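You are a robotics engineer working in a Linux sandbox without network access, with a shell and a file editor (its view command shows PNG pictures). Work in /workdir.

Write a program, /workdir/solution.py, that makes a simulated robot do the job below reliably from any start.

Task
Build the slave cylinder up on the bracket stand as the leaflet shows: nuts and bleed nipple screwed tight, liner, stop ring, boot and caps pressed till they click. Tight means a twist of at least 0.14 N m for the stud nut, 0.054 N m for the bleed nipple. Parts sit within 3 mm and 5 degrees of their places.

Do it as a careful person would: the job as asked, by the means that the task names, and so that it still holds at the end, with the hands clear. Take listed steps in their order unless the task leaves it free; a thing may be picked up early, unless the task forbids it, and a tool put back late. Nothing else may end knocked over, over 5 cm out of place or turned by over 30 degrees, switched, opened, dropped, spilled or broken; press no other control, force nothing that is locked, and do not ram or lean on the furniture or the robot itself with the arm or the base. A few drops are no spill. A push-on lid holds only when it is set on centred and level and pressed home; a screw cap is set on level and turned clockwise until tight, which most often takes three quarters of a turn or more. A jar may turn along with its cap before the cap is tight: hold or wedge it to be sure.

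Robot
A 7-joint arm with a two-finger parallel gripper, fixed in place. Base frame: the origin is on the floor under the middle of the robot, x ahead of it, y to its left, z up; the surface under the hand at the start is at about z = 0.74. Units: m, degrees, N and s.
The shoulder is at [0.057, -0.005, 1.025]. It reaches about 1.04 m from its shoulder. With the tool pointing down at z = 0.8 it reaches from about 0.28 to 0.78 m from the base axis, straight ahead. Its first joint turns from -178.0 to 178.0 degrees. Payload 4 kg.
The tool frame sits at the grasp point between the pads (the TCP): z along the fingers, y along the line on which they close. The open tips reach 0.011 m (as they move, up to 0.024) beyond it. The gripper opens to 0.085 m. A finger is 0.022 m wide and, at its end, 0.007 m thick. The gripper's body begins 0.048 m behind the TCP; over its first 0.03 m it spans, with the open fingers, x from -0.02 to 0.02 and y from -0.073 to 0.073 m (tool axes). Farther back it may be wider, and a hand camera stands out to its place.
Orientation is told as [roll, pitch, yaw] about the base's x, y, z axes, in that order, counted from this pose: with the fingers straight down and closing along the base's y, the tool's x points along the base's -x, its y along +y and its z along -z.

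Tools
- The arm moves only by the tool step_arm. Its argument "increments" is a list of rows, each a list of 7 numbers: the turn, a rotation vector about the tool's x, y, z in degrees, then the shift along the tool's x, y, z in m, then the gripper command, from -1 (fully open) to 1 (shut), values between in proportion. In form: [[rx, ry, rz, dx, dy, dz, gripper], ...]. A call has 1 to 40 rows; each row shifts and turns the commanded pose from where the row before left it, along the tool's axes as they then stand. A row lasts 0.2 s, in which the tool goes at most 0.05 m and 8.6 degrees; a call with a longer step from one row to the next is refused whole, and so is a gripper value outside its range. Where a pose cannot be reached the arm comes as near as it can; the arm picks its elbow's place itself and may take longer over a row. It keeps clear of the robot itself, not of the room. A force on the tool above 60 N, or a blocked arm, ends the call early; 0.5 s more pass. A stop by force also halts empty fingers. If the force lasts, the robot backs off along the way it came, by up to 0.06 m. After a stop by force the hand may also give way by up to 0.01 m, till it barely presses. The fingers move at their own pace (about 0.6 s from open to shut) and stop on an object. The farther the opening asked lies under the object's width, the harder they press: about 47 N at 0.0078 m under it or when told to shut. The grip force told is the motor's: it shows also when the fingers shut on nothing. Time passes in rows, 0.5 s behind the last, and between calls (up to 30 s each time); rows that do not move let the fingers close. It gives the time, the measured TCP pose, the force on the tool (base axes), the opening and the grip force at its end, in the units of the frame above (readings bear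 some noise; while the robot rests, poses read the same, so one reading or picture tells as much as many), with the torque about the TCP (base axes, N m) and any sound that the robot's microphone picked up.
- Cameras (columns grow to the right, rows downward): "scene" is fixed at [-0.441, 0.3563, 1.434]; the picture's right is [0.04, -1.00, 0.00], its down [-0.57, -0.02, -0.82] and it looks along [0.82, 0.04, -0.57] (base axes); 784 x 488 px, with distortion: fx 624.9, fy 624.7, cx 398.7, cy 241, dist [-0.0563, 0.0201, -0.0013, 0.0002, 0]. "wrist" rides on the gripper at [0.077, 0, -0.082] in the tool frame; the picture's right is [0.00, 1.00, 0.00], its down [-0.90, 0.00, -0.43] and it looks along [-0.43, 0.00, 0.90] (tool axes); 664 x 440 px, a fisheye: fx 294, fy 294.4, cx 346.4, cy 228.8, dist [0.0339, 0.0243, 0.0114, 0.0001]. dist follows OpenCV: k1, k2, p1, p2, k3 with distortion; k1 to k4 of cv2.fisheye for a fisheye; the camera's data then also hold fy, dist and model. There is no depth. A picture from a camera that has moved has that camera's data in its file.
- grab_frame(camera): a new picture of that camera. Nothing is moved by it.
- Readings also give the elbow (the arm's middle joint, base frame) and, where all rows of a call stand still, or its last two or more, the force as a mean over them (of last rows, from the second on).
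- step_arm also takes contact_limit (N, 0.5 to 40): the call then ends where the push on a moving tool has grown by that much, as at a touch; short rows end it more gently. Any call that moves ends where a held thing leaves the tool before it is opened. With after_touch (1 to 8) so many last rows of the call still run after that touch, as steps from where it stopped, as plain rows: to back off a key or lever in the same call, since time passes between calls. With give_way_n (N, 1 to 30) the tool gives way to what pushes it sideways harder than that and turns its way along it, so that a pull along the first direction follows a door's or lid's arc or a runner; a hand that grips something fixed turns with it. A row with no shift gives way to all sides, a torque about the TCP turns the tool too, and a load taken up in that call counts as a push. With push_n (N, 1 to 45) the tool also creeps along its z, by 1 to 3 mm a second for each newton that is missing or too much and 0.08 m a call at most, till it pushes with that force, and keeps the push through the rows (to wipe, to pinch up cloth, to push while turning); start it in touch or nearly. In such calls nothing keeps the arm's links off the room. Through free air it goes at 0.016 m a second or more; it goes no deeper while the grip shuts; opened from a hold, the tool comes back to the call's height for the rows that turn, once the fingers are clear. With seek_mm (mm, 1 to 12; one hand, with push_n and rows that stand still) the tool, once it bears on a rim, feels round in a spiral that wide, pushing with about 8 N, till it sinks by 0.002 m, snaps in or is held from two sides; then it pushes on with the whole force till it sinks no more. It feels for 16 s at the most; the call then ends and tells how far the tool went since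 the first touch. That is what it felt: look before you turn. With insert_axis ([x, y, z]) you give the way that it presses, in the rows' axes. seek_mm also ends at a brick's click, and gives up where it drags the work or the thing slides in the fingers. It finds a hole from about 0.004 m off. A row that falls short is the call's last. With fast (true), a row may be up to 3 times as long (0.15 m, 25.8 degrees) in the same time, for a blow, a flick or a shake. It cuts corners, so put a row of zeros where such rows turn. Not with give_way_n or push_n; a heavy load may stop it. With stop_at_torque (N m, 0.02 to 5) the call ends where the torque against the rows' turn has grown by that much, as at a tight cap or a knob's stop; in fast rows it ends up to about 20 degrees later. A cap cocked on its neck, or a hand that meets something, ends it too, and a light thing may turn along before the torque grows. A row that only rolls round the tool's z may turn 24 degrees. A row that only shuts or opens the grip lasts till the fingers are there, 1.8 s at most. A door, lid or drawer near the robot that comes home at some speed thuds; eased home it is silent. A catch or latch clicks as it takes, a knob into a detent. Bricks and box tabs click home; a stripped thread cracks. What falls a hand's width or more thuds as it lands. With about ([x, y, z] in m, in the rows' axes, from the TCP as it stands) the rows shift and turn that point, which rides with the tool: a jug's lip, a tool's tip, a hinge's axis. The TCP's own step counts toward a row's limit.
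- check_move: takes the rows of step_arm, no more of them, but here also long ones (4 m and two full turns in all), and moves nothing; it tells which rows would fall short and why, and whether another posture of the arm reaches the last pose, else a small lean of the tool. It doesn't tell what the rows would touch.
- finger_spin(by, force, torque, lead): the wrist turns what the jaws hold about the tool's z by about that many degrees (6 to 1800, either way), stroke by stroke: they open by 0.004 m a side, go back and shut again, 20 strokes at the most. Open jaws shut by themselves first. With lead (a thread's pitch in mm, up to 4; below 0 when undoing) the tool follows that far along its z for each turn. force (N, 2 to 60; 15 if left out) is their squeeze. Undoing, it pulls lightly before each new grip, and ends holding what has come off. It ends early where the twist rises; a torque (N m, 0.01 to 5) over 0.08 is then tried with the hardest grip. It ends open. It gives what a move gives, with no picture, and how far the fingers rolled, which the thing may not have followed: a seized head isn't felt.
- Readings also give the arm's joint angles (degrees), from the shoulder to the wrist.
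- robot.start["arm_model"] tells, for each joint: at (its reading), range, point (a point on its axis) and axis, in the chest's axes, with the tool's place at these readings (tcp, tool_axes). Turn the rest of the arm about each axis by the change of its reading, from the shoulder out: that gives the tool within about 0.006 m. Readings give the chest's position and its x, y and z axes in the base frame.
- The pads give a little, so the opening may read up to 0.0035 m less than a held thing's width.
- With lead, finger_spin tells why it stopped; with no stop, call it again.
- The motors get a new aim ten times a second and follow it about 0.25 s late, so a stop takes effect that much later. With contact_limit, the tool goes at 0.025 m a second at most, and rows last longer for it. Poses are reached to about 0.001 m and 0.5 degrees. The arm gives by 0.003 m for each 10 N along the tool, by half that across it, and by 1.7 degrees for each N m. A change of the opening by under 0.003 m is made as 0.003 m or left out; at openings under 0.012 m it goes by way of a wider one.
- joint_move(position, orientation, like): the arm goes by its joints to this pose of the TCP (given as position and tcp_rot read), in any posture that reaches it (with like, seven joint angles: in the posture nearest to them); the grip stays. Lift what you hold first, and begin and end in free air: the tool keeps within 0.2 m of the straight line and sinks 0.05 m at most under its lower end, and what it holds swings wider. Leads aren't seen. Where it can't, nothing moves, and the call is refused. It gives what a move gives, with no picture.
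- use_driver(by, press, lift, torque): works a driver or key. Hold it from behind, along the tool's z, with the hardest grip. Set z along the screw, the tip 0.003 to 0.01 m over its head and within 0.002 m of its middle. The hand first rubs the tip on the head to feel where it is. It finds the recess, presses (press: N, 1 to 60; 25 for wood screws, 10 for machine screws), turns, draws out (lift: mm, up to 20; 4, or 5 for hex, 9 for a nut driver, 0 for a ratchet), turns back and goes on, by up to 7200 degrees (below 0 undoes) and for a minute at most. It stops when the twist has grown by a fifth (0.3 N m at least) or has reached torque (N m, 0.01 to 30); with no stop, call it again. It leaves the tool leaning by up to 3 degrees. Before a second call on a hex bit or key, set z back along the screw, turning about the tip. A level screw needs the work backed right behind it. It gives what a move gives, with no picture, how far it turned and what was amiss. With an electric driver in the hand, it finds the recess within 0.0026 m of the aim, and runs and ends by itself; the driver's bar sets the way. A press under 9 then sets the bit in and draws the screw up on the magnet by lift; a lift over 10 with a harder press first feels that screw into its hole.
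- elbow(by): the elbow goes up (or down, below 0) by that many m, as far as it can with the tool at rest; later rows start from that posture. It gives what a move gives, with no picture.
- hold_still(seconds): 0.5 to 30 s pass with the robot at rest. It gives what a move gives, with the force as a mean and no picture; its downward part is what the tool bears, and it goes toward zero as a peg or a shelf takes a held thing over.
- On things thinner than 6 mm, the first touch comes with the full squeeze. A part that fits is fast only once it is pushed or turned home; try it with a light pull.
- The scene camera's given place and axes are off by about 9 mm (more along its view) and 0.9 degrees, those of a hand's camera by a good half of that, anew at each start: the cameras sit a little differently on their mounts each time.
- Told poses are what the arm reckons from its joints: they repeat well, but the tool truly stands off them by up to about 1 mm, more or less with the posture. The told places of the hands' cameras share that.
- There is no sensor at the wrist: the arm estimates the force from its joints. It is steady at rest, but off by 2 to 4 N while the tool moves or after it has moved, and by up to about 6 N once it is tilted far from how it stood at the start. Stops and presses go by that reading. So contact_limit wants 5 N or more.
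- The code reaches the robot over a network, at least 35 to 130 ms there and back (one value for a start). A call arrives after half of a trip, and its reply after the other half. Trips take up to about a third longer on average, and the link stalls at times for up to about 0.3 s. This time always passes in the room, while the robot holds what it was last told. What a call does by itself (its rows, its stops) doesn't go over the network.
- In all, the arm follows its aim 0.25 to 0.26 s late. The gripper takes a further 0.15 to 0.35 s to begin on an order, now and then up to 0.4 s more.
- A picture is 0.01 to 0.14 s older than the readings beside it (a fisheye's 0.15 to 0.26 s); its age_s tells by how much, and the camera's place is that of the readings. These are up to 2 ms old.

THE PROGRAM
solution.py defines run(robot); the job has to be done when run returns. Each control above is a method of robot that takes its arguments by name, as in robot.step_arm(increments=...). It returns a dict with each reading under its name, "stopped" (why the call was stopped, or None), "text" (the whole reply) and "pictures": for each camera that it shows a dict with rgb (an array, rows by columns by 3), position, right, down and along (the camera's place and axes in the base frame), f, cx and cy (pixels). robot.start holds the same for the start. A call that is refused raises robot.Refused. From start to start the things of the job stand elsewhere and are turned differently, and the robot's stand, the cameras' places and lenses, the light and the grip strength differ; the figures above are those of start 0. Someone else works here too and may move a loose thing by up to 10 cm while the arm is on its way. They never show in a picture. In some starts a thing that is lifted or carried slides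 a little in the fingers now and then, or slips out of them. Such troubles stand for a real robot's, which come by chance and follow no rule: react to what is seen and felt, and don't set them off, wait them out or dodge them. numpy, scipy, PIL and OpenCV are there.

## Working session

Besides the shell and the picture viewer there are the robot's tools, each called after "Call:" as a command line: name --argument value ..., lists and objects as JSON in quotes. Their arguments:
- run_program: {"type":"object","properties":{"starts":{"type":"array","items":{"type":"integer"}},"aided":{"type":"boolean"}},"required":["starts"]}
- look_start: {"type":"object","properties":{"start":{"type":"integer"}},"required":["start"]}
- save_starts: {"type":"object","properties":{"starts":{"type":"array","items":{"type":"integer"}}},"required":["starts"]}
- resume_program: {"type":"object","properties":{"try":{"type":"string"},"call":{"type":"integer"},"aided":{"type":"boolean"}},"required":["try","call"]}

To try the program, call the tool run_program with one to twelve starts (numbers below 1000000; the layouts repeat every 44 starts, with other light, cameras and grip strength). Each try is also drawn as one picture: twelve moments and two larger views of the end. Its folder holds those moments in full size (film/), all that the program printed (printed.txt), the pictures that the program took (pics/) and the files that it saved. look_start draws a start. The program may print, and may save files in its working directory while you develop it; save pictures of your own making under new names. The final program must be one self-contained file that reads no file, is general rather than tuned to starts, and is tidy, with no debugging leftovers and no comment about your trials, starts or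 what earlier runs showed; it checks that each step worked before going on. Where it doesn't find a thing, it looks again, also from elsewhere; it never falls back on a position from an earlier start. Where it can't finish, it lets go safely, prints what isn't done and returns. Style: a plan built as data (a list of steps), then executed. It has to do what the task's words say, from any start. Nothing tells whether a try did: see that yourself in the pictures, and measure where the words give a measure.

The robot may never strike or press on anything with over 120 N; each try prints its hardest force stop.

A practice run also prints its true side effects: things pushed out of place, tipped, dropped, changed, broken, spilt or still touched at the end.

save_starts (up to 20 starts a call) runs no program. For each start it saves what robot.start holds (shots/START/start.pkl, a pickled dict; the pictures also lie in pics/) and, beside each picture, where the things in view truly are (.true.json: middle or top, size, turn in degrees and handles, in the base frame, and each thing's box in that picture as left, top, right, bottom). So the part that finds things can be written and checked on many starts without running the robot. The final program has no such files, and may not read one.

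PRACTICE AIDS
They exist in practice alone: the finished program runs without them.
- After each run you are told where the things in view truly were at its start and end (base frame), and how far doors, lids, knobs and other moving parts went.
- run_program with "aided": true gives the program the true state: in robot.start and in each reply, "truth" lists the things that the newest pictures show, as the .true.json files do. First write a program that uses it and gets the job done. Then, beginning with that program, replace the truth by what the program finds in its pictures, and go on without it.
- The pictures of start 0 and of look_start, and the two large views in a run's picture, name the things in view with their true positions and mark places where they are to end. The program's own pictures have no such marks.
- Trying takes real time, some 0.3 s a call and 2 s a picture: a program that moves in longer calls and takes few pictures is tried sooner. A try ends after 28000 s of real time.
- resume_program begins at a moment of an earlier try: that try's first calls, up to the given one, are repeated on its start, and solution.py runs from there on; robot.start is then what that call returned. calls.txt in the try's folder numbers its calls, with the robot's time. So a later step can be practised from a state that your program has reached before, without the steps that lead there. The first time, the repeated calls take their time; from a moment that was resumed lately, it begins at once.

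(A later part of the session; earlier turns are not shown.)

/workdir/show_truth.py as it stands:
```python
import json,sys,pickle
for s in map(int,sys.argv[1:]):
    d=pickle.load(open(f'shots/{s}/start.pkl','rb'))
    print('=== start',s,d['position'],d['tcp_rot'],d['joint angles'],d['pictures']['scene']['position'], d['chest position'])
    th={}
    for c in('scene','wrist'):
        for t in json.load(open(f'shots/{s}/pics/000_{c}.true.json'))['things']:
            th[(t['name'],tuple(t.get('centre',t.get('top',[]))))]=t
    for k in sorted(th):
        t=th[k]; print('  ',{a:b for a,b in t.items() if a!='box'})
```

```bash
cd /workdir; python3 - <<'E'
import json,pickle,numpy as np
names=['return spring','cup seal','cylinder piston','brass stop ring','bleed nipple','red dust cap','rubber boot','blue rod tip']
allnames=set()
for s in range(44):
    d=pickle.load(open(f'shots/{s}/start.pkl','rb'))
    th={}
    for c in('scene','wrist'):
        for t in json.load(open(f'shots/{s}/pics/000_{c}.true.json'))['things']:
            th[t['name']]=t; allnames.add(t['name'])
    b=th.get('cylinder barrel')
    l=f"{s:2d} B{b['centre'][:2] if b else None} y{b['yaw'] if b else None} | "
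    for n in names:
        t=th.get(n)
        l+= f"{n.split()[-1]}:{t['centre'][0]:.2f},{t['centre'][1]:.2f},{t['centre'][2]*1000-700:.0f} t{t['tilt']} | " if t else f"{n.split()[-1]}:? | "
    print(l)
print(allnames)
for s in range(44):
    d=pickle.load(open(f'shots/{s}/start.pkl','rb'))
    w=d['pictures']['wrist']; sc=d['pictures']['scene']
    print(s,d['position'],d['tcp_rot'],d['joint angles'],w['f'],w['cx'],w['cy'],w['rgb'].shape,sc['position'],sc['f'],d['chest position'],d['arm_model']['point'][1])
E
```

```text
 0 B[0.241, 0.5] y-45.0 | spring:0.82,0.20,51 t90 | seal:0.69,0.30,52 t47 | piston:0.57,0.18,65 t0 | ring:0.76,0.16,56 t0 | nipple:0.50,0.15,58 t90 | cap:0.63,0.00,46 t88 | boot:0.54,0.06,70 t0 | tip:0.72,0.25,60 t0 | 
 1 B[0.205, 0.464] y-45.0 | spring:0.57,0.01,69 t0 | seal:0.64,0.23,57 t0 | piston:0.64,0.15,65 t0 | ring:0.55,0.25,56 t0 | nipple:0.61,0.19,58 t90 | cap:0.58,-0.04,46 t88 | boot:0.63,0.03,70 t0 | tip:0.68,0.12,60 t0 | 
 2 B[0.205, 0.606] y-45.0 | spring:0.53,0.39,69 t0 | seal:0.59,0.33,57 t0 | piston:0.63,0.18,65 t0 | ring:0.70,0.29,56 t0 | nipple:0.53,0.29,58 t90 | cap:0.52,0.17,58 t0 | boot:0.66,0.36,70 t0 | tip:0.73,0.22,48 t88 | 
 3 B[0.205, 0.464] y-45.0 | spring:0.71,0.18,69 t0 | seal:0.52,0.03,57 t0 | piston:0.52,0.19,65 t0 | ring:0.56,0.28,56 t0 | nipple:0.60,0.27,58 t90 | cap:0.55,-0.07,46 t0 | boot:0.67,0.07,70 t0 | tip:0.64,0.15,60 t0 | 
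 4 B[0.241, 0.5] y-45.0 | spring:0.58,0.18,69 t0 | seal:0.56,0.07,57 t0 | piston:0.62,0.26,65 t0 | ring:0.57,0.29,56 t0 | nipple:0.54,0.04,58 t90 | cap:0.60,0.37,58 t0 | boot:0.69,0.10,70 t0 | tip:0.76,0.21,60 t0 | 
 5 B[0.241, 0.5] y-45.0 | spring:0.77,0.18,69 t0 | seal:0.60,0.27,57 t0 | piston:0.67,0.21,65 t0 | ring:0.61,0.02,56 t0 | nipple:0.56,0.21,58 t90 | cap:0.70,0.04,46 t90 | boot:0.72,0.15,70 t0 | tip:0.76,0.22,60 t0 | 
 6 B[0.205, 0.464] y-45.0 | spring:0.71,0.13,69 t0 | seal:0.66,0.10,57 t0 | piston:0.45,0.09,65 t0 | ring:0.65,0.22,56 t0 | nipple:0.56,0.11,58 t90 | cap:0.48,0.23,58 t0 | boot:0.60,0.18,70 t0 | tip:0.64,0.04,60 t0 | 
 7 B[0.276, 0.464] y-45.0 | spring:0.76,0.12,69 t0 | seal:0.68,0.29,57 t0 | piston:0.61,0.22,65 t0 | ring:0.67,0.06,56 t0 | nipple:0.52,0.08,58 t90 | cap:? | boot:0.63,0.13,70 t0 | tip:0.69,-0.04,48 t180 | 
 8 B[0.17, 0.57] y-45.0 | spring:0.55,0.29,69 t0 | seal:0.64,0.18,57 t0 | piston:0.45,0.14,65 t0 | ring:0.68,0.26,56 t0 | nipple:0.59,0.11,46 t90 | cap:0.55,0.15,58 t0 | boot:0.52,0.08,70 t0 | tip:0.63,0.33,60 t0 | 
 9 B[0.276, 0.535] y-45.0 | spring:0.60,0.44,69 t0 | seal:0.66,0.17,57 t0 | piston:0.72,0.31,65 t0 | ring:0.57,0.12,56 t0 | nipple:0.73,0.15,58 t90 | cap:0.60,0.15,58 t0 | boot:0.67,0.09,70 t0 | tip:0.77,0.27,60 t0 | 
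10 B[0.241, 0.57] y-45.0 | spring:0.68,0.37,69 t0 | seal:0.59,0.40,57 t0 | piston:0.72,0.18,65 t0 | ring:0.58,0.09,56 t0 | nipple:0.64,0.40,58 t90 | cap:0.67,0.16,58 t0 | boot:0.67,0.25,70 t0 | tip:0.50,0.12,60 t0 | 
11 B[0.17, 0.57] y-45.0 | spring:0.51,0.19,69 t0 | seal:0.62,0.35,57 t0 | piston:0.52,0.08,65 t0 | ring:0.44,0.18,56 t0 | nipple:0.49,0.24,58 t90 | cap:0.65,0.24,58 t0 | boot:0.60,0.11,66 t25 | tip:0.51,0.27,60 t0 | 
12 B[0.241, 0.429] y-45.0 | spring:0.59,0.20,69 t0 | seal:0.61,-0.01,57 t0 | piston:0.77,0.18,52 t90 | ring:0.73,0.10,56 t0 | nipple:0.46,0.45,58 t90 | cap:0.67,0.15,58 t0 | boot:0.66,0.03,70 t0 | tip:0.67,0.21,60 t0 | 
13 B[0.295, 0.356] y-75.0 | spring:0.56,-0.30,69 t0 | seal:0.54,-0.46,45 t180 | piston:0.33,-0.41,65 t0 | ring:0.33,-0.36,56 t0 | nipple:0.42,-0.25,58 t90 | cap:0.49,-0.43,58 t0 | boot:0.43,-0.43,70 t0 | tip:0.41,-0.33,60 t0 | 
14 B[0.423, 0.183] y-90.0 | spring:0.37,-0.32,69 t0 | seal:0.62,-0.33,45 t180 | piston:0.59,-0.39,65 t0 | ring:0.44,-0.34,56 t0 | nipple:0.40,-0.40,58 t90 | cap:0.54,-0.38,58 t0 | boot:0.34,-0.41,70 t0 | tip:0.44,-0.44,48 t0 | 
15 B[0.311, 0.429] y-45.0 | spring:0.81,0.02,51 t90 | seal:0.65,0.04,57 t0 | piston:0.68,-0.00,65 t0 | ring:0.62,-0.03,56 t0 | nipple:0.72,0.21,58 t90 | cap:0.62,0.14,58 t0 | boot:0.75,0.10,70 t0 | tip:0.87,0.08,49 t134 | 
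16 B[0.17, 0.5] y-45.0 | spring:0.51,0.18,69 t0 | seal:0.50,0.05,57 t0 | piston:0.68,0.18,65 t0 | ring:0.62,0.28,56 t0 | nipple:0.26,0.26,58 t90 | cap:? | boot:0.49,0.27,70 t0 | tip:0.54,0.33,60 t0 | 
17 B[0.645, 0.24] y179.0 | spring:0.63,-0.42,52 t90 | seal:0.55,-0.20,57 t0 | piston:0.72,-0.36,52 t90 | ring:0.70,-0.28,53 t48 | nipple:0.58,-0.32,58 t90 | cap:0.45,-0.25,58 t0 | boot:0.44,-0.30,70 t0 | tip:0.58,-0.14,60 t0 | 
18 B[0.424, 0.283] y-90.0 | spring:0.51,-0.11,69 t0 | seal:0.47,-0.31,57 t0 | piston:0.62,-0.17,52 t90 | ring:0.48,-0.24,56 t0 | nipple:0.59,-0.25,58 t90 | cap:0.58,-0.11,58 t0 | boot:0.55,-0.32,70 t0 | tip:0.59,-0.07,60 t0 | 
19 B[0.276, 0.464] y-45.0 | spring:0.77,0.12,69 t0 | seal:0.61,0.16,57 t0 | piston:0.69,-0.03,52 t90 | ring:0.73,0.23,56 t0 | nipple:0.55,0.04,58 t90 | cap:0.73,0.13,58 t0 | boot:0.70,0.06,70 t0 | tip:0.66,0.22,60 t0 | 
20 B[0.17, 0.5] y-45.0 | spring:0.50,0.30,69 t0 | seal:0.66,0.15,57 t0 | piston:0.48,0.27,65 t0 | ring:0.45,0.07,56 t0 | nipple:0.56,0.06,58 t90 | cap:0.70,0.17,58 t0 | boot:0.55,0.26,70 t0 | tip:0.48,0.19,60 t0 | 
21 B[0.241, 0.429] y-45.0 | spring:0.77,0.12,69 t0 | seal:0.65,0.07,57 t0 | piston:0.74,0.16,65 t0 | ring:0.65,-0.00,56 t0 | nipple:0.32,0.20,58 t90 | cap:? | boot:0.64,0.15,70 t0 | tip:0.64,0.25,60 t0 | 
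22 B[0.205, 0.535] y-45.0 | spring:0.58,0.26,69 t0 | seal:0.70,0.29,52 t90 | piston:0.73,0.22,65 t0 | ring:0.63,0.11,56 t0 | nipple:0.61,0.22,58 t90 | cap:0.47,0.17,58 t0 | boot:0.52,0.09,70 t0 | tip:0.66,0.20,60 t0 | 
23 B[0.276, 0.464] y-45.0 | spring:0.65,0.07,69 t0 | seal:0.72,0.07,57 t0 | piston:0.74,0.27,52 t90 | ring:0.82,0.15,56 t6 | nipple:0.76,0.11,58 t90 | cap:0.75,0.19,58 t0 | boot:0.67,0.17,70 t0 | tip:0.62,0.01,60 t0 | 
24 B[0.205, 0.535] y-45.0 | spring:0.55,0.16,69 t0 | seal:0.72,0.22,57 t0 | piston:0.53,0.23,65 t0 | ring:0.62,0.11,56 t0 | nipple:0.68,0.19,58 t90 | cap:0.54,0.07,58 t0 | boot:0.65,0.28,70 t0 | tip:0.49,0.13,60 t0 | 
25 B[0.276, 0.464] y-45.0 | spring:0.55,0.08,69 t0 | seal:0.62,0.17,57 t0 | piston:0.77,0.26,52 t90 | ring:0.71,0.03,56 t0 | nipple:0.64,0.13,58 t90 | cap:0.69,0.28,58 t0 | boot:0.63,0.02,70 t0 | tip:0.76,0.15,60 t0 | 
26 B[0.424, 0.133] y-90.0 | spring:0.53,-0.51,51 t90 | seal:0.59,-0.31,57 t0 | piston:0.34,-0.43,65 t0 | ring:0.48,-0.43,56 t0 | nipple:0.42,-0.40,58 t90 | cap:0.34,-0.47,58 t0 | boot:0.47,-0.49,65 t24 | tip:0.38,-0.47,60 t0 | 
27 B[0.17, 0.57] y-45.0 | spring:0.44,0.17,69 t0 | seal:0.56,0.10,57 t0 | piston:0.60,0.15,65 t0 | ring:0.51,0.31,56 t0 | nipple:0.68,0.29,58 t90 | cap:0.52,0.25,58 t0 | boot:0.46,0.11,70 t0 | tip:0.57,0.35,60 t0 | 
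28 B[0.241, 0.5] y-45.0 | spring:0.58,0.31,69 t0 | seal:0.59,0.02,57 t0 | piston:0.71,0.26,65 t0 | ring:0.61,0.17,56 t0 | nipple:0.57,0.14,58 t90 | cap:0.51,0.09,58 t0 | boot:0.68,0.14,70 t0 | tip:0.58,0.25,60 t0 | 
29 B[0.205, 0.606] y-45.0 | spring:0.51,0.36,69 t0 | seal:0.74,0.31,57 t0 | piston:0.55,0.33,65 t0 | ring:0.57,0.25,56 t0 | nipple:0.75,0.25,46 t90 | cap:0.71,0.33,58 t0 | boot:0.62,0.13,65 t24 | tip:0.60,0.30,60 t0 | 
30 B[0.205, 0.535] y-45.0 | spring:0.60,0.34,69 t0 | seal:0.54,0.21,57 t0 | piston:0.58,0.26,65 t0 | ring:0.53,0.05,56 t0 | nipple:0.58,0.06,58 t90 | cap:0.56,0.18,58 t0 | boot:0.61,0.11,70 t0 | tip:0.73,0.31,48 t90 | 
31 B[0.311, 0.5] y-45.0 | spring:0.68,0.34,69 t0 | seal:0.68,0.28,57 t0 | piston:0.58,0.04,65 t0 | ring:0.69,0.00,52 t35 | nipple:0.68,0.06,58 t90 | cap:0.66,0.21,58 t0 | boot:0.69,0.16,70 t0 | tip:0.64,0.00,60 t0 | 
32 B[0.573, 0.183] y-90.0 | spring:0.50,-0.42,69 t0 | seal:0.60,-0.34,57 t0 | piston:0.63,-0.46,52 t90 | ring:0.71,-0.21,56 t0 | nipple:0.76,-0.08,46 t90 | cap:0.47,-0.37,58 t0 | boot:0.71,-0.41,70 t0 | tip:0.48,-0.33,60 t0 | 
33 B[0.423, 0.083] y-90.0 | spring:0.59,-0.43,69 t0 | seal:0.33,-0.48,57 t0 | piston:0.58,-0.33,65 t0 | ring:0.56,-0.54,52 t37 | nipple:0.58,-0.47,58 t90 | cap:0.42,-0.40,58 t0 | boot:0.48,-0.50,70 t0 | tip:0.47,-0.28,60 t0 | 
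34 B[0.276, 0.535] y-45.0 | spring:0.61,0.34,69 t0 | seal:0.57,0.07,57 t0 | piston:0.82,0.17,52 t90 | ring:0.70,0.09,53 t48 | nipple:0.56,0.16,58 t90 | cap:0.63,0.05,58 t0 | boot:0.63,0.24,70 t0 | tip:0.67,0.18,60 t0 | 
35 B[0.17, 0.57] y-45.0 | spring:0.63,0.39,52 t90 | seal:0.62,0.24,57 t0 | piston:0.48,0.27,65 t0 | ring:0.51,0.33,56 t0 | nipple:0.64,0.20,58 t90 | cap:0.59,0.21,58 t0 | boot:0.48,0.08,70 t0 | tip:0.67,0.27,60 t0 | 
36 B[0.241, 0.57] y-45.0 | spring:0.65,0.31,69 t0 | seal:0.78,0.29,52 t90 | piston:0.71,0.39,52 t90 | ring:0.68,0.22,56 t0 | nipple:0.72,0.24,58 t90 | cap:0.69,0.10,46 t88 | boot:0.61,0.09,70 t0 | tip:0.56,0.12,60 t0 | 
37 B[0.17, 0.5] y-45.0 | spring:0.63,0.13,69 t0 | seal:0.57,0.06,57 t0 | piston:0.53,0.32,65 t0 | ring:0.67,0.24,56 t0 | nipple:0.48,0.01,58 t90 | cap:0.57,0.13,58 t0 | boot:0.54,0.20,70 t0 | tip:0.43,0.10,60 t0 | 
38 B[0.423, 0.133] y-90.0 | spring:0.53,-0.30,69 t0 | seal:0.42,-0.40,57 t0 | piston:0.58,-0.43,65 t0 | ring:0.53,-0.49,52 t39 | nipple:0.47,-0.46,58 t90 | cap:0.48,-0.51,46 t180 | boot:0.39,-0.46,70 t0 | tip:0.31,-0.46,60 t0 | 
39 B[0.311, 0.5] y-45.0 | spring:0.65,0.15,69 t0 | seal:0.77,0.10,57 t0 | piston:0.68,0.05,65 t0 | ring:0.69,0.28,56 t0 | nipple:0.71,0.02,46 t90 | cap:? | boot:0.59,0.03,70 t0 | tip:0.85,0.11,48 t90 | 
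40 B[0.423, 0.133] y-90.0 | spring:0.52,-0.44,69 t0 | seal:0.51,-0.26,57 t0 | piston:0.57,-0.27,65 t0 | ring:0.37,-0.39,56 t0 | nipple:0.47,-0.46,58 t90 | cap:0.36,-0.47,58 t0 | boot:0.42,-0.47,70 t0 | tip:0.58,-0.45,60 t0 | 
41 B[0.17, 0.5] y-45.0 | spring:0.64,0.26,69 t0 | seal:0.60,0.09,57 t0 | piston:0.59,0.01,52 t90 | ring:0.56,0.28,56 t0 | nipple:0.65,0.08,46 t90 | cap:0.39,0.25,58 t0 | boot:0.50,0.08,70 t0 | tip:0.50,0.20,60 t0 | 
42 B[0.311, 0.5] y-45.0 | spring:0.68,0.23,69 t0 | seal:0.79,0.28,52 t55 | piston:0.72,0.19,65 t0 | ring:0.68,0.14,56 t0 | nipple:0.57,0.12,58 t90 | cap:0.61,0.25,58 t0 | boot:0.62,0.07,70 t0 | tip:0.70,0.05,60 t0 | 
43 B[0.311, 0.5] y-45.0 | spring:0.63,0.06,69 t0 | seal:0.71,0.04,57 t0 | piston:0.66,0.19,65 t0 | ring:0.80,0.13,56 t0 | nipple:0.84,0.17,58 t90 | cap:0.47,0.19,58 t0 | boot:0.64,0.26,70 t0 | tip:0.73,0.11,60 t0 | 
{'cup seal', 'steel liner', 'box spanner', 'bleed nipple', 'return spring', 'cylinder piston', 'blue rod tip', 'rubber boot', 'thick washer', 'red dust cap', 'bracket stand', 'brass stop ring', 'flange gasket', 'clutch rod', 'stud nut', 'cylinder barrel'}
0 [0.5207, 0.0393, 1.0224] [0.0, -0.1, -0.1] [-29.3, 33.1, -58.3, 81.7, 28.1, 80.5, 150.7] 294.0 346.4 228.8 (440, 664, 3) [-0.441   0.3563  1.434 ] 624.9 [-0.0002, 0.0, 1.0247] [0.0574, -0.0047, 0.0]
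1 [0.2721, 0.3707, 1.074] [0.0, 0.0, 0.0] [58.6, 16.1, -2.0, 82.3, 0.6, 81.7, 119.4] 294.0 346.4 228.8 (440, 664, 3) [0.0908 0.262  1.8068] 500.3 [0.0001, 0.0001, 1.0248] [0.0646, -0.0028, 0.0]
2 [0.2093, 0.3126, 1.1082] [0.0, 0.0, 0.1] [63.7, 4.5, -0.5, 90.3, 0.0, 85.1, 115.8] 294.0 346.4 228.8 (440, 664, 3) [-0.245   0.7402  1.5453] 536.6 [-0.0001, 0.0001, 1.025] [0.0648, -0.0024, 0.0]
3 [0.076, 0.3682, 1.0793] [0.0, 0.0, 0.0] [86.8, 8.0, -0.6, 91.6, 0.1, 80.3, 92.6] 294.0 346.4 228.8 (440, 664, 3) [0.199  0.0767 1.8241] 624.9 [-0.0, 0.0, 1.0248] [0.0654, -0.0003, 0.0]
4 [0.3719, 0.2698, 1.027] [0.0, 0.0, 0.0] [31.8, 16.1, -11.7, 91.5, 3.3, 72.8, 135.9] 294.0 346.4 228.8 (440, 664, 3) [-0.4058  0.5464  1.3906] 578.1 [0.0002, -0.0002, 1.0248] [0.0628, -0.0046, 0.0]
5 [0.3695, 0.2738, 1.0806] [0.0, 0.0, -0.1] [34.3, 14.4, -9.3, 83.6, 2.3, 82.2, 136.3] 294.0 346.4 228.8 (440, 664, 3) [0.1814 0.0851 1.8001] 624.9 [0.0, 0.0, 1.0246] [0.063, -0.0044, 0.0]
6 [0.4024, 0.2666, 1.0821] [0.0, 0.0, 0.0] [31.3, 17.2, -9.0, 79.6, 2.7, 83.4, 139.8] 294.0 346.4 228.8 (440, 664, 3) [-0.1821  0.6236  1.5949] 560.4 [0.0001, -0.0, 1.025] [0.0628, -0.0046, 0.0]
7 [0.4394, 0.1348, 1.0704] [0.0, 0.0, 0.0] [-23.7, 23.8, -64.1, 85.9, 21.4, 83.7, 139.2] 294.0 346.4 228.8 (440, 664, 3) [-0.3774  0.3774  1.3664] 603.6 [0.0001, 0.0001, 1.0249] [0.0578, -0.0049, 0.0]
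8 [-0.038, 0.3741, 1.047] [0.0, 0.0, -0.1] [84.3, 13.1, -25.5, 92.8, 5.8, 75.4, 69.3] 294.0 346.4 228.8 (440, 664, 3) [-0.5502  0.3955  1.2514] 624.9 [0.0001, -0.0002, 1.0248] [0.0653, -0.0005, 0.0]
9 [0.3145, 0.3652, 1.0678] [0.2, 0.1, 0.0] [53.8, 18.6, -1.4, 80.0, 0.3, 81.4, 124.8] 294.0 346.4 228.8 (440, 664, 3) [-0.3086  0.5851  1.4256] 558.1 [0.0, -0.0001, 1.0249] [0.0643, -0.0032, 0.0]
10 [0.294, 0.3541, 1.0192] [0.0, -0.1, 0.0] [54.7, 17.4, -2.2, 90.7, 0.8, 71.8, 122.9] 294.0 346.4 228.8 (440, 664, 3) [-0.3089  0.7605  1.3786] 538.9 [0.0001, -0.0001, 1.0246] [0.0644, -0.0031, 0.0]
11 [0.373, 0.2693, 1.0946] [0.0, -0.1, 0.0] [33.2, 14.1, -9.8, 81.4, 2.5, 84.6, 137.0] 294.0 346.4 228.8 (440, 664, 3) [-0.211   0.59    1.6456] 534.6 [0.0001, 0.0001, 1.0249] [0.0629, -0.0045, 0.0]
12 [0.0953, 0.3637, 1.0837] [0.0, 0.0, 0.0] [83.8, 7.5, -0.6, 91.4, 0.1, 81.1, 95.7] 294.0 346.4 228.8 (440, 664, 3) [ 0.185  -0.0493  1.7856] 624.9 [-0.0002, -0.0, 1.0248] [0.0653, -0.0006, 0.0]
13 [0.4402, -0.2817, 1.0695] [0.0, 0.1, 0.1] [-20.3, 23.2, 25.9, 74.5, -9.9, 84.5, -134.6] 294.0 346.4 228.8 (440, 664, 3) [-0.0782  0.7657  1.1989] 596.3 [-0.0, -0.0, 1.0247] [0.0581, -0.005, 0.0]
14 [0.4534, -0.0698, 1.0496] [0.0, 0.0, 0.0] [-141.0, -40.8, -83.9, 89.4, -40.7, 94.4, -124.7] 294.0 346.4 228.8 (440, 664, 3) [0.2095 0.8133 1.1041] 577.9 [0.0002, 0.0001, 1.0248] [0.0566, 0.0042, 0.0]
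15 [0.4276, 0.0585, 1.075] [0.0, 0.0, 0.0] [-44.5, 25.2, -79.1, 90.1, 24.8, 85.2, 144.4] 294.0 346.4 228.8 (440, 664, 3) [0.3025 0.1519 1.8501] 624.9 [0.0, -0.0002, 1.0248] [0.0562, -0.0038, 0.0]
16 [0.5293, 0.1348, 1.0978] [0.1, -0.1, 0.0] [-7.2, 29.8, -43.1, 64.7, 19.9, 92.3, 149.0] 294.0 346.4 228.8 (440, 664, 3) [-0.437   0.7313  1.305 ] 552.5 [-0.0001, -0.0001, 1.0248] [0.0593, -0.0053, 0.0]
17 [0.4419, -0.1273, 1.042] [0.0, 0.0, 0.0] [7.5, 14.6, 33.8, 92.4, -8.3, 75.5, -152.4] 294.0 346.4 228.8 (440, 664, 3) [ 0.2802 -0.2066  1.8438] 480.0 [-0.0, -0.0001, 1.0249] [0.0607, -0.0053, 0.0]
18 [0.3863, 0.2167, 1.1081] [0.0, 0.0, 0.0] [7.8, 13.2, -33.3, 82.2, 7.2, 86.6, 139.2] 294.0 346.4 228.8 (440, 664, 3) [0.058  0.6639 1.521 ] 532.8 [-0.0, -0.0001, 1.0248] [0.0607, -0.0053, 0.0]
19 [0.2507, 0.3858, 1.0537] [0.0, 0.0, 0.0] [62.3, 17.0, -1.7, 84.8, 0.5, 78.2, 116.0] 294.0 346.4 228.8 (440, 664, 3) [-0.3611  0.3208  1.4333] 624.9 [-0.0001, -0.0001, 1.0248] [0.0648, -0.0025, 0.0]
20 [0.2588, 0.2738, 1.1214] [0.0, 0.0, -0.1] [53.5, 3.3, -0.2, 89.2, 0.0, 87.5, 126.1] 294.0 346.4 228.8 (440, 664, 3) [-0.4695  0.5104  1.3813] 574.9 [-0.0, 0.0, 1.0247] [0.0643, -0.0032, 0.0]
21 [0.2571, 0.3813, 1.0718] [-0.1, 0.1, 0.0] [60.4, 16.5, -2.8, 82.1, 0.8, 81.5, 116.7] 294.0 346.4 228.8 (440, 664, 3) [-0.3539  0.5391  1.4247] 624.9 [-0.0, 0.0003, 1.0248] [0.0647, -0.0027, 0.0]
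22 [0.3724, 0.2698, 1.0232] [0.0, 0.0, 0.0] [31.6, 16.3, -11.9, 92.0, 3.5, 72.1, 135.8] 294.0 346.4 228.8 (440, 664, 3) [-0.4665  0.6315  1.2315] 583.9 [-0.0001, -0.0001, 1.0248] [0.0628, -0.0046, 0.0]
23 [0.2624, 0.3775, 1.0277] [0.0, 0.0, 0.0] [61.2, 17.5, -0.5, 88.9, 0.2, 73.6, 118.2] 294.0 346.4 228.8 (440, 664, 3) [-0.4183  0.5567  1.2315] 624.9 [-0.0001, 0.0001, 1.0247] [0.0647, -0.0026, 0.0]
24 [0.3025, 0.3463, 1.0402] [0.0, 0.0, 0.0] [53.7, 16.4, -1.5, 88.1, 0.4, 75.5, 124.8] 294.0 346.4 228.8 (440, 664, 3) [0.1269 0.1168 1.7924] 619.6 [0.0, -0.0001, 1.0249] [0.0643, -0.0032, 0.0]
25 [0.2959, 0.3518, 1.0588] [0.1, 0.0, -0.1] [55.1, 15.9, -1.1, 85.3, 0.2, 78.7, 123.7] 294.0 346.4 228.8 (440, 664, 3) [-0.2912  0.5213  1.4495] 557.1 [-0.0001, -0.0001, 1.0248] [0.0644, -0.0031, 0.0]
26 [0.5147, -0.1742, 1.0459] [0.0, 0.0, 0.1] [0.2, 26.8, 35.0, 75.5, -15.0, 82.4, -146.1] 294.0 346.4 228.8 (440, 664, 3) [0.1804 0.6589 1.3721] 534.5 [-0.0001, -0.0, 1.0247] [0.06, -0.0054, 0.0]
27 [0.1483, 0.4088, 1.0686] [0.0, 0.0, 0.0] [78.3, 14.9, 0.9, 84.8, -0.2, 80.3, 102.6] 294.0 346.4 228.8 (440, 664, 3) [-0.3987  0.7493  1.4136] 540.4 [-0.0001, -0.0001, 1.0248] [0.0653, -0.0011, 0.0]
28 [0.4355, 0.1461, 1.0282] [-0.1, 0.1, 0.0] [-20.2, 24.6, -60.2, 91.9, 21.8, 76.4, 137.0] 294.0 346.4 228.8 (440, 664, 3) [-0.2986  0.4426  1.5313] 523.0 [0.0002, -0.0001, 1.0247] [0.0581, -0.005, 0.0]
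29 [0.4167, 0.1549, 1.0587] [0.1, 0.0, 0.0] [-15.7, 17.8, -52.3, 90.3, 14.2, 78.8, 141.9] 294.0 346.4 228.8 (440, 664, 3) [-0.449   0.4013  1.4203] 624.9 [-0.0001, -0.0001, 1.0249] [0.0585, -0.0052, 0.0]
30 [0.1907, 0.3976, 1.0487] [0.1, 0.1, 0.0] [71.1, 15.4, -0.6, 87.8, 0.0, 76.6, 108.3] 294.0 346.4 228.8 (440, 664, 3) [-0.4121  0.6919  1.2932] 552.8 [0.0, 0.0, 1.0247] [0.0651, -0.0017, 0.0]
31 [0.1837, 0.4212, 1.0191] [0.0, 0.0, 0.1] [73.1, 19.3, -0.6, 88.0, 0.2, 72.7, 106.4] 294.0 346.4 228.8 (440, 664, 3) [0.2489 0.1927 1.8131] 624.9 [-0.0001, 0.0, 1.0247] [0.0651, -0.0016, 0.0]
32 [0.3228, 0.2928, 1.0832] [0.0, 0.0, 0.0] [48.4, 11.3, 0.7, 86.9, -0.1, 81.9, 132.3] 294.0 346.4 228.8 (440, 664, 3) [ 3.4080e-01 -5.0000e-04  1.8199e+00] 602.5 [0.0, 0.0, 1.0248] [0.064, -0.0036, 0.0]
33 [0.4628, -0.0755, 1.098] [-0.2, 0.0, 0.4] [14.1, 14.1, 33.1, 82.5, -7.5, 85.6, -160.9] 294.0 346.4 228.8 (440, 664, 3) [0.1094 0.6395 1.4016] 478.6 [0.0001, -0.0001, 1.0246] [0.0613, -0.0052, 0.0]
34 [0.4569, -0.013, 1.1155] [0.1, -0.1, -0.1] [124.6, -37.6, 81.9, 82.5, 37.9, 100.7, 143.4] 294.0 346.4 228.8 (440, 664, 3) [0.1219 0.1585 1.8097] 624.9 [-0.0001, 0.0, 1.0248] [0.0644, 0.0031, 0.0]
35 [0.4423, 0.1251, 1.1076] [0.0, 0.1, 0.0] [-27.1, 25.5, -71.2, 79.8, 24.0, 91.4, 138.4] 294.0 346.4 228.8 (440, 664, 3) [0.0778 0.1677 1.7696] 614.5 [-0.0001, -0.0002, 1.0247] [0.0576, -0.0048, 0.0]
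36 [0.346, 0.3026, 1.0383] [-0.1, 0.1, 0.0] [47.1, 15.6, 0.9, 89.5, -0.3, 74.9, 133.8] 294.0 346.4 228.8 (440, 664, 3) [0.2599 0.2462 1.8215] 624.9 [-0.0, 0.0001, 1.0247] [0.0639, -0.0037, 0.0]
37 [0.4149, 0.1283, 1.0394] [0.0, 0.0, 0.1] [-24.4, 19.0, -59.0, 94.8, 16.7, 75.7, 142.7] 294.0 346.4 228.8 (440, 664, 3) [0.0036 0.1884 1.793 ] 615.4 [-0.0001, 0.0, 1.0248] [0.0578, -0.0049, 0.0]
38 [0.4603, 0.133, 1.0836] [0.0, 0.1, 0.0] [-20.4, 25.1, -60.3, 80.3, 21.6, 86.9, 141.3] 294.0 346.4 228.8 (440, 664, 3) [-0.0211  0.4473  1.5199] 531.5 [0.0002, 0.0001, 1.0249] [0.0581, -0.005, 0.0]
39 [0.4502, 0.2518, 1.0675] [0.0, 0.0, 0.0] [21.7, 22.3, -17.0, 75.6, 6.4, 83.0, 141.7] 294.0 346.4 228.8 (440, 664, 3) [-0.3183  0.4082  1.4282] 586.9 [0.0001, 0.0, 1.0249] [0.062, -0.005, 0.0]
40 [0.4446, 0.1189, 1.0673] [-0.3, -0.2, 0.3] [-26.5, 24.2, -65.2, 86.5, 22.4, 83.4, 140.9] 294.0 346.4 228.8 (440, 664, 3) [ 0.0399 -0.0939  1.773 ] 617.8 [0.0, -0.0, 1.0246] [0.0576, -0.0048, 0.0]
41 [0.1342, 0.4201, 1.0162] [0.0, 0.0, 0.0] [79.0, 17.8, -1.1, 90.7, 0.4, 71.5, 99.9] 294.0 346.4 228.8 (440, 664, 3) [-0.5535  0.3487  1.1974] 624.9 [-0.0, -0.0, 1.0248] [0.0653, -0.001, 0.0]
42 [0.4587, 0.0371, 1.1166] [0.0, -0.1, 0.0] [-42.6, 32.5, -85.6, 78.6, 32.7, 97.2, 142.4] 294.0 346.4 228.8 (440, 664, 3) [0.3269 0.1883 1.8076] 624.9 [0.0002, 0.0001, 1.0248] [0.0564, -0.004, 0.0]
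43 [0.4309, 0.0587, 1.1128] [0.0, -0.1, -0.1] [-44.0, 26.3, -82.9, 83.5, 26.2, 92.6, 143.3] 294.0 346.4 228.8 (440, 664, 3) [-0.2408  0.3299  1.5384] 523.8 [0.0001, -0.0002, 1.0248] [0.0563, -0.0039, 0.0]
```

```bash
cd /workdir; python3 - <<'E'
import json,pickle,numpy as np
for s in range(44):
    for c in('scene','wrist'):
        j=json.load(open(f'shots/{s}/pics/000_{c}.true.json'))
        for t in j['things']:
            if t['name'] in('box spanner','bracket stand'): print(s,c,t)
        if set(j)!={'time_s','things'}: print(j.keys())
E
python3 show_truth.py 17 13| sed "s/'//g"
python3 - <<'E'
from PIL import Image
L=[13,14,17,18,26,32,12,16,21]
im=Image.new('RGB',(784*3,488*3))
for i,s in enumerate(L):
    im.paste(Image.open(f'/workdir/shots/{s}/pics/000_scene.png'),((i%3)*784,(i//3)*488))
im.save(f'/workdir/pics/m1.png')
E
```

```text
7 scene {'name': 'bracket stand', 'centre': [0.479, 0.366, 0.797], 'size': [0.26, 0.136, 0.09], 'yaw': -45.0, 'tilt': 0, 'foot_top_z': [0.752, 0.842], 'box': [327, 205, 490, 323]}
7 wrist {'name': 'bracket stand', 'centre': [0.479, 0.366, 0.797], 'size': [0.26, 0.136, 0.09], 'yaw': -45.0, 'tilt': 0, 'foot_top_z': [0.752, 0.842], 'box': [403, 78, 590, 265]}
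16 scene {'name': 'bracket stand', 'centre': [0.373, 0.401, 0.797], 'size': [0.26, 0.136, 0.09], 'yaw': -45.0, 'tilt': 0, 'foot_top_z': [0.752, 0.842], 'box': [286, 211, 405, 319]}
16 wrist {'name': 'bracket stand', 'centre': [0.373, 0.401, 0.797], 'size': [0.26, 0.136, 0.09], 'yaw': -45.0, 'tilt': 0, 'foot_top_z': [0.752, 0.842], 'box': [423, -54, 642, 163]}
21 scene {'name': 'box spanner', 'centre': [0.127, 0.396, 0.812], 'size': [0.08, 0.021, 0.12], 'yaw': -45.0, 'tilt': 0, 'foot_top_z': [0.752, 0.872], 'box': [340, 293, 380, 373]}
21 wrist {'name': 'box spanner', 'centre': [0.127, 0.396, 0.812], 'size': [0.08, 0.021, 0.12], 'yaw': -45.0, 'tilt': 0, 'foot_top_z': [0.752, 0.872], 'box': [325, 2, 401, 73]}
39 scene {'name': 'bracket stand', 'centre': [0.514, 0.401, 0.797], 'size': [0.26, 0.136, 0.09], 'yaw': -45.0, 'tilt': 0, 'foot_top_z': [0.752, 0.842], 'box': [272, 195, 422, 314]}
39 wrist {'name': 'bracket stand', 'centre': [0.514, 0.401, 0.797], 'size': [0.26, 0.136, 0.09], 'yaw': -45.0, 'tilt': 0, 'foot_top_z': [0.752, 0.842], 'box': [355, 100, 539, 281]}
=== start 17 [0.4419, -0.1273, 1.042] [0.0, 0.0, 0.0] [7.5, 14.6, 33.8, 92.4, -8.3, 75.5, -152.4] [ 0.2802 -0.2066  1.8438] [-0.0, -0.0001, 1.0249]
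   {name: bleed nipple, centre: [0.584, -0.315, 0.758], size: [0.014, 0.012, 0.028], yaw: 18.0, tilt: 90, foot_top_z: [0.752, 0.764]}
   {name: blue rod tip, centre: [0.577, -0.138, 0.76], size: [0.016, 0.016, 0.016], yaw: 56.0, tilt: 0, foot_top_z: [0.752, 0.768]}
   {name: brass stop ring, centre: [0.7, -0.275, 0.753], size: [0.029, 0.029, 0.009], yaw: 68.0, tilt: 48, foot_top_z: [0.735, 0.771]}
   {name: clutch rod, centre: [0.645, -0.305, 0.789], size: [0.008, 0.008, 0.074], yaw: -90.0, tilt: 0, foot_top_z: [0.752, 0.826]}
   {name: cup seal, centre: [0.549, -0.202, 0.757], size: [0.025, 0.025, 0.01], yaw: -122.0, tilt: 0, foot_top_z: [0.752, 0.762]}
   {name: cylinder barrel, centre: [0.645, 0.24, 0.793], size: [0.101, 0.091, 0.082], yaw: 179.0, tilt: 0, foot_top_z: [0.752, 0.834]}
   {name: cylinder piston, centre: [0.722, -0.361, 0.752], size: [0.025, 0.025, 0.026], yaw: -89.0, tilt: 90, foot_top_z: [0.735, 0.77]}
   {name: flange gasket, centre: [0.635, 0.353, 0.761], size: [0.102, 0.05, 0.002], yaw: -90.0, tilt: 0, foot_top_z: [0.76, 0.761]}
   {name: red dust cap, centre: [0.449, -0.253, 0.758], size: [0.013, 0.013, 0.012], yaw: -173.0, tilt: 0, foot_top_z: [0.752, 0.764]}
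   {name: return spring, centre: [0.634, -0.418, 0.752], size: [0.024, 0.024, 0.034], yaw: -14.0, tilt: 90, foot_top_z: [0.736, 0.767]}
   {name: rubber boot, centre: [0.441, -0.305, 0.77], size: [0.044, 0.044, 0.036], yaw: 68.0, tilt: 0, foot_top_z: [0.752, 0.788]}
   {name: steel liner, centre: [0.402, 0.428, 0.756], size: [0.08, 0.08, 0.016], yaw: -121.0, tilt: 13, foot_top_z: [0.736, 0.777]}
   {name: stud nut, centre: [0.48, 0.315, 0.763], size: [0.013, 0.015, 0.006], yaw: -90.0, tilt: 0, foot_top_z: [0.76, 0.766]}
   {name: stud nut, centre: [0.48, 0.365, 0.763], size: [0.013, 0.015, 0.006], yaw: -90.0, tilt: 0, foot_top_z: [0.76, 0.766]}
   {name: thick washer, centre: [0.535, 0.315, 0.761], size: [0.019, 0.019, 0.002], yaw: -90.0, tilt: 0, foot_top_z: [0.76, 0.762]}
   {name: thick washer, centre: [0.535, 0.365, 0.761], size: [0.019, 0.019, 0.002], yaw: -90.0, tilt: 0, foot_top_z: [0.76, 0.762]}
=== start 13 [0.4402, -0.2817, 1.0695] [0.0, 0.1, 0.1] [-20.3, 23.2, 25.9, 74.5, -9.9, 84.5, -134.6] [-0.0782  0.7657  1.1989] [-0.0, -0.0, 1.0247]
   {name: bleed nipple, centre: [0.416, -0.248, 0.758], size: [0.014, 0.012, 0.028], yaw: -136.0, tilt: 90, foot_top_z: [0.752, 0.764]}
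   {name: blue rod tip, centre: [0.409, -0.325, 0.76], size: [0.016, 0.016, 0.016], yaw: -77.0, tilt: 0, foot_top_z: [0.752, 0.768]}
   {name: brass stop ring, centre: [0.325, -0.357, 0.756], size: [0.029, 0.029, 0.009], yaw: -46.0, tilt: 0, foot_top_z: [0.752, 0.761]}
   {name: clutch rod, centre: [0.545, -0.355, 0.789], size: [0.008, 0.008, 0.074], yaw: -90.0, tilt: 0, foot_top_z: [0.752, 0.826]}
   {name: cup seal, centre: [0.544, -0.457, 0.745], size: [0.025, 0.025, 0.01], yaw: 100.0, tilt: 180, foot_top_z: [0.74, 0.75]}
   {name: cylinder barrel, centre: [0.295, 0.356, 0.793], size: [0.101, 0.091, 0.082], yaw: -75.0, tilt: 0, foot_top_z: [0.752, 0.834]}
   {name: cylinder piston, centre: [0.333, -0.411, 0.765], size: [0.025, 0.025, 0.026], yaw: -14.0, tilt: 0, foot_top_z: [0.752, 0.778]}
   {name: flange gasket, centre: [0.535, 0.303, 0.761], size: [0.102, 0.05, 0.002], yaw: -90.0, tilt: 0, foot_top_z: [0.76, 0.761]}
   {name: red dust cap, centre: [0.488, -0.429, 0.758], size: [0.013, 0.013, 0.012], yaw: -164.0, tilt: 0, foot_top_z: [0.752, 0.764]}
   {name: return spring, centre: [0.559, -0.3, 0.769], size: [0.024, 0.024, 0.034], yaw: 151.0, tilt: 0, foot_top_z: [0.752, 0.786]}
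   {name: rubber boot, centre: [0.43, -0.426, 0.77], size: [0.044, 0.044, 0.036], yaw: -23.0, tilt: 0, foot_top_z: [0.752, 0.788]}
   {name: steel liner, centre: [0.559, 0.158, 0.76], size: [0.08, 0.08, 0.016], yaw: 1.0, tilt: 0, foot_top_z: [0.752, 0.768]}
   {name: stud nut, centre: [0.38, 0.265, 0.763], size: [0.013, 0.015, 0.006], yaw: -90.0, tilt: 0, foot_top_z: [0.76, 0.766]}
   {name: stud nut, centre: [0.38, 0.315, 0.763], size: [0.013, 0.015, 0.006], yaw: -90.0, tilt: 0, foot_top_z: [0.76, 0.766]}
   {name: thick washer, centre: [0.435, 0.265, 0.761], size: [0.019, 0.019, 0.002], yaw: -90.0, tilt: 0, foot_top_z: [0.76, 0.762]}
   {name: thick washer, centre: [0.435, 0.315, 0.761], size: [0.019, 0.019, 0.002], yaw: -90.0, tilt: 0, foot_top_z: [0.76, 0.762]}
```

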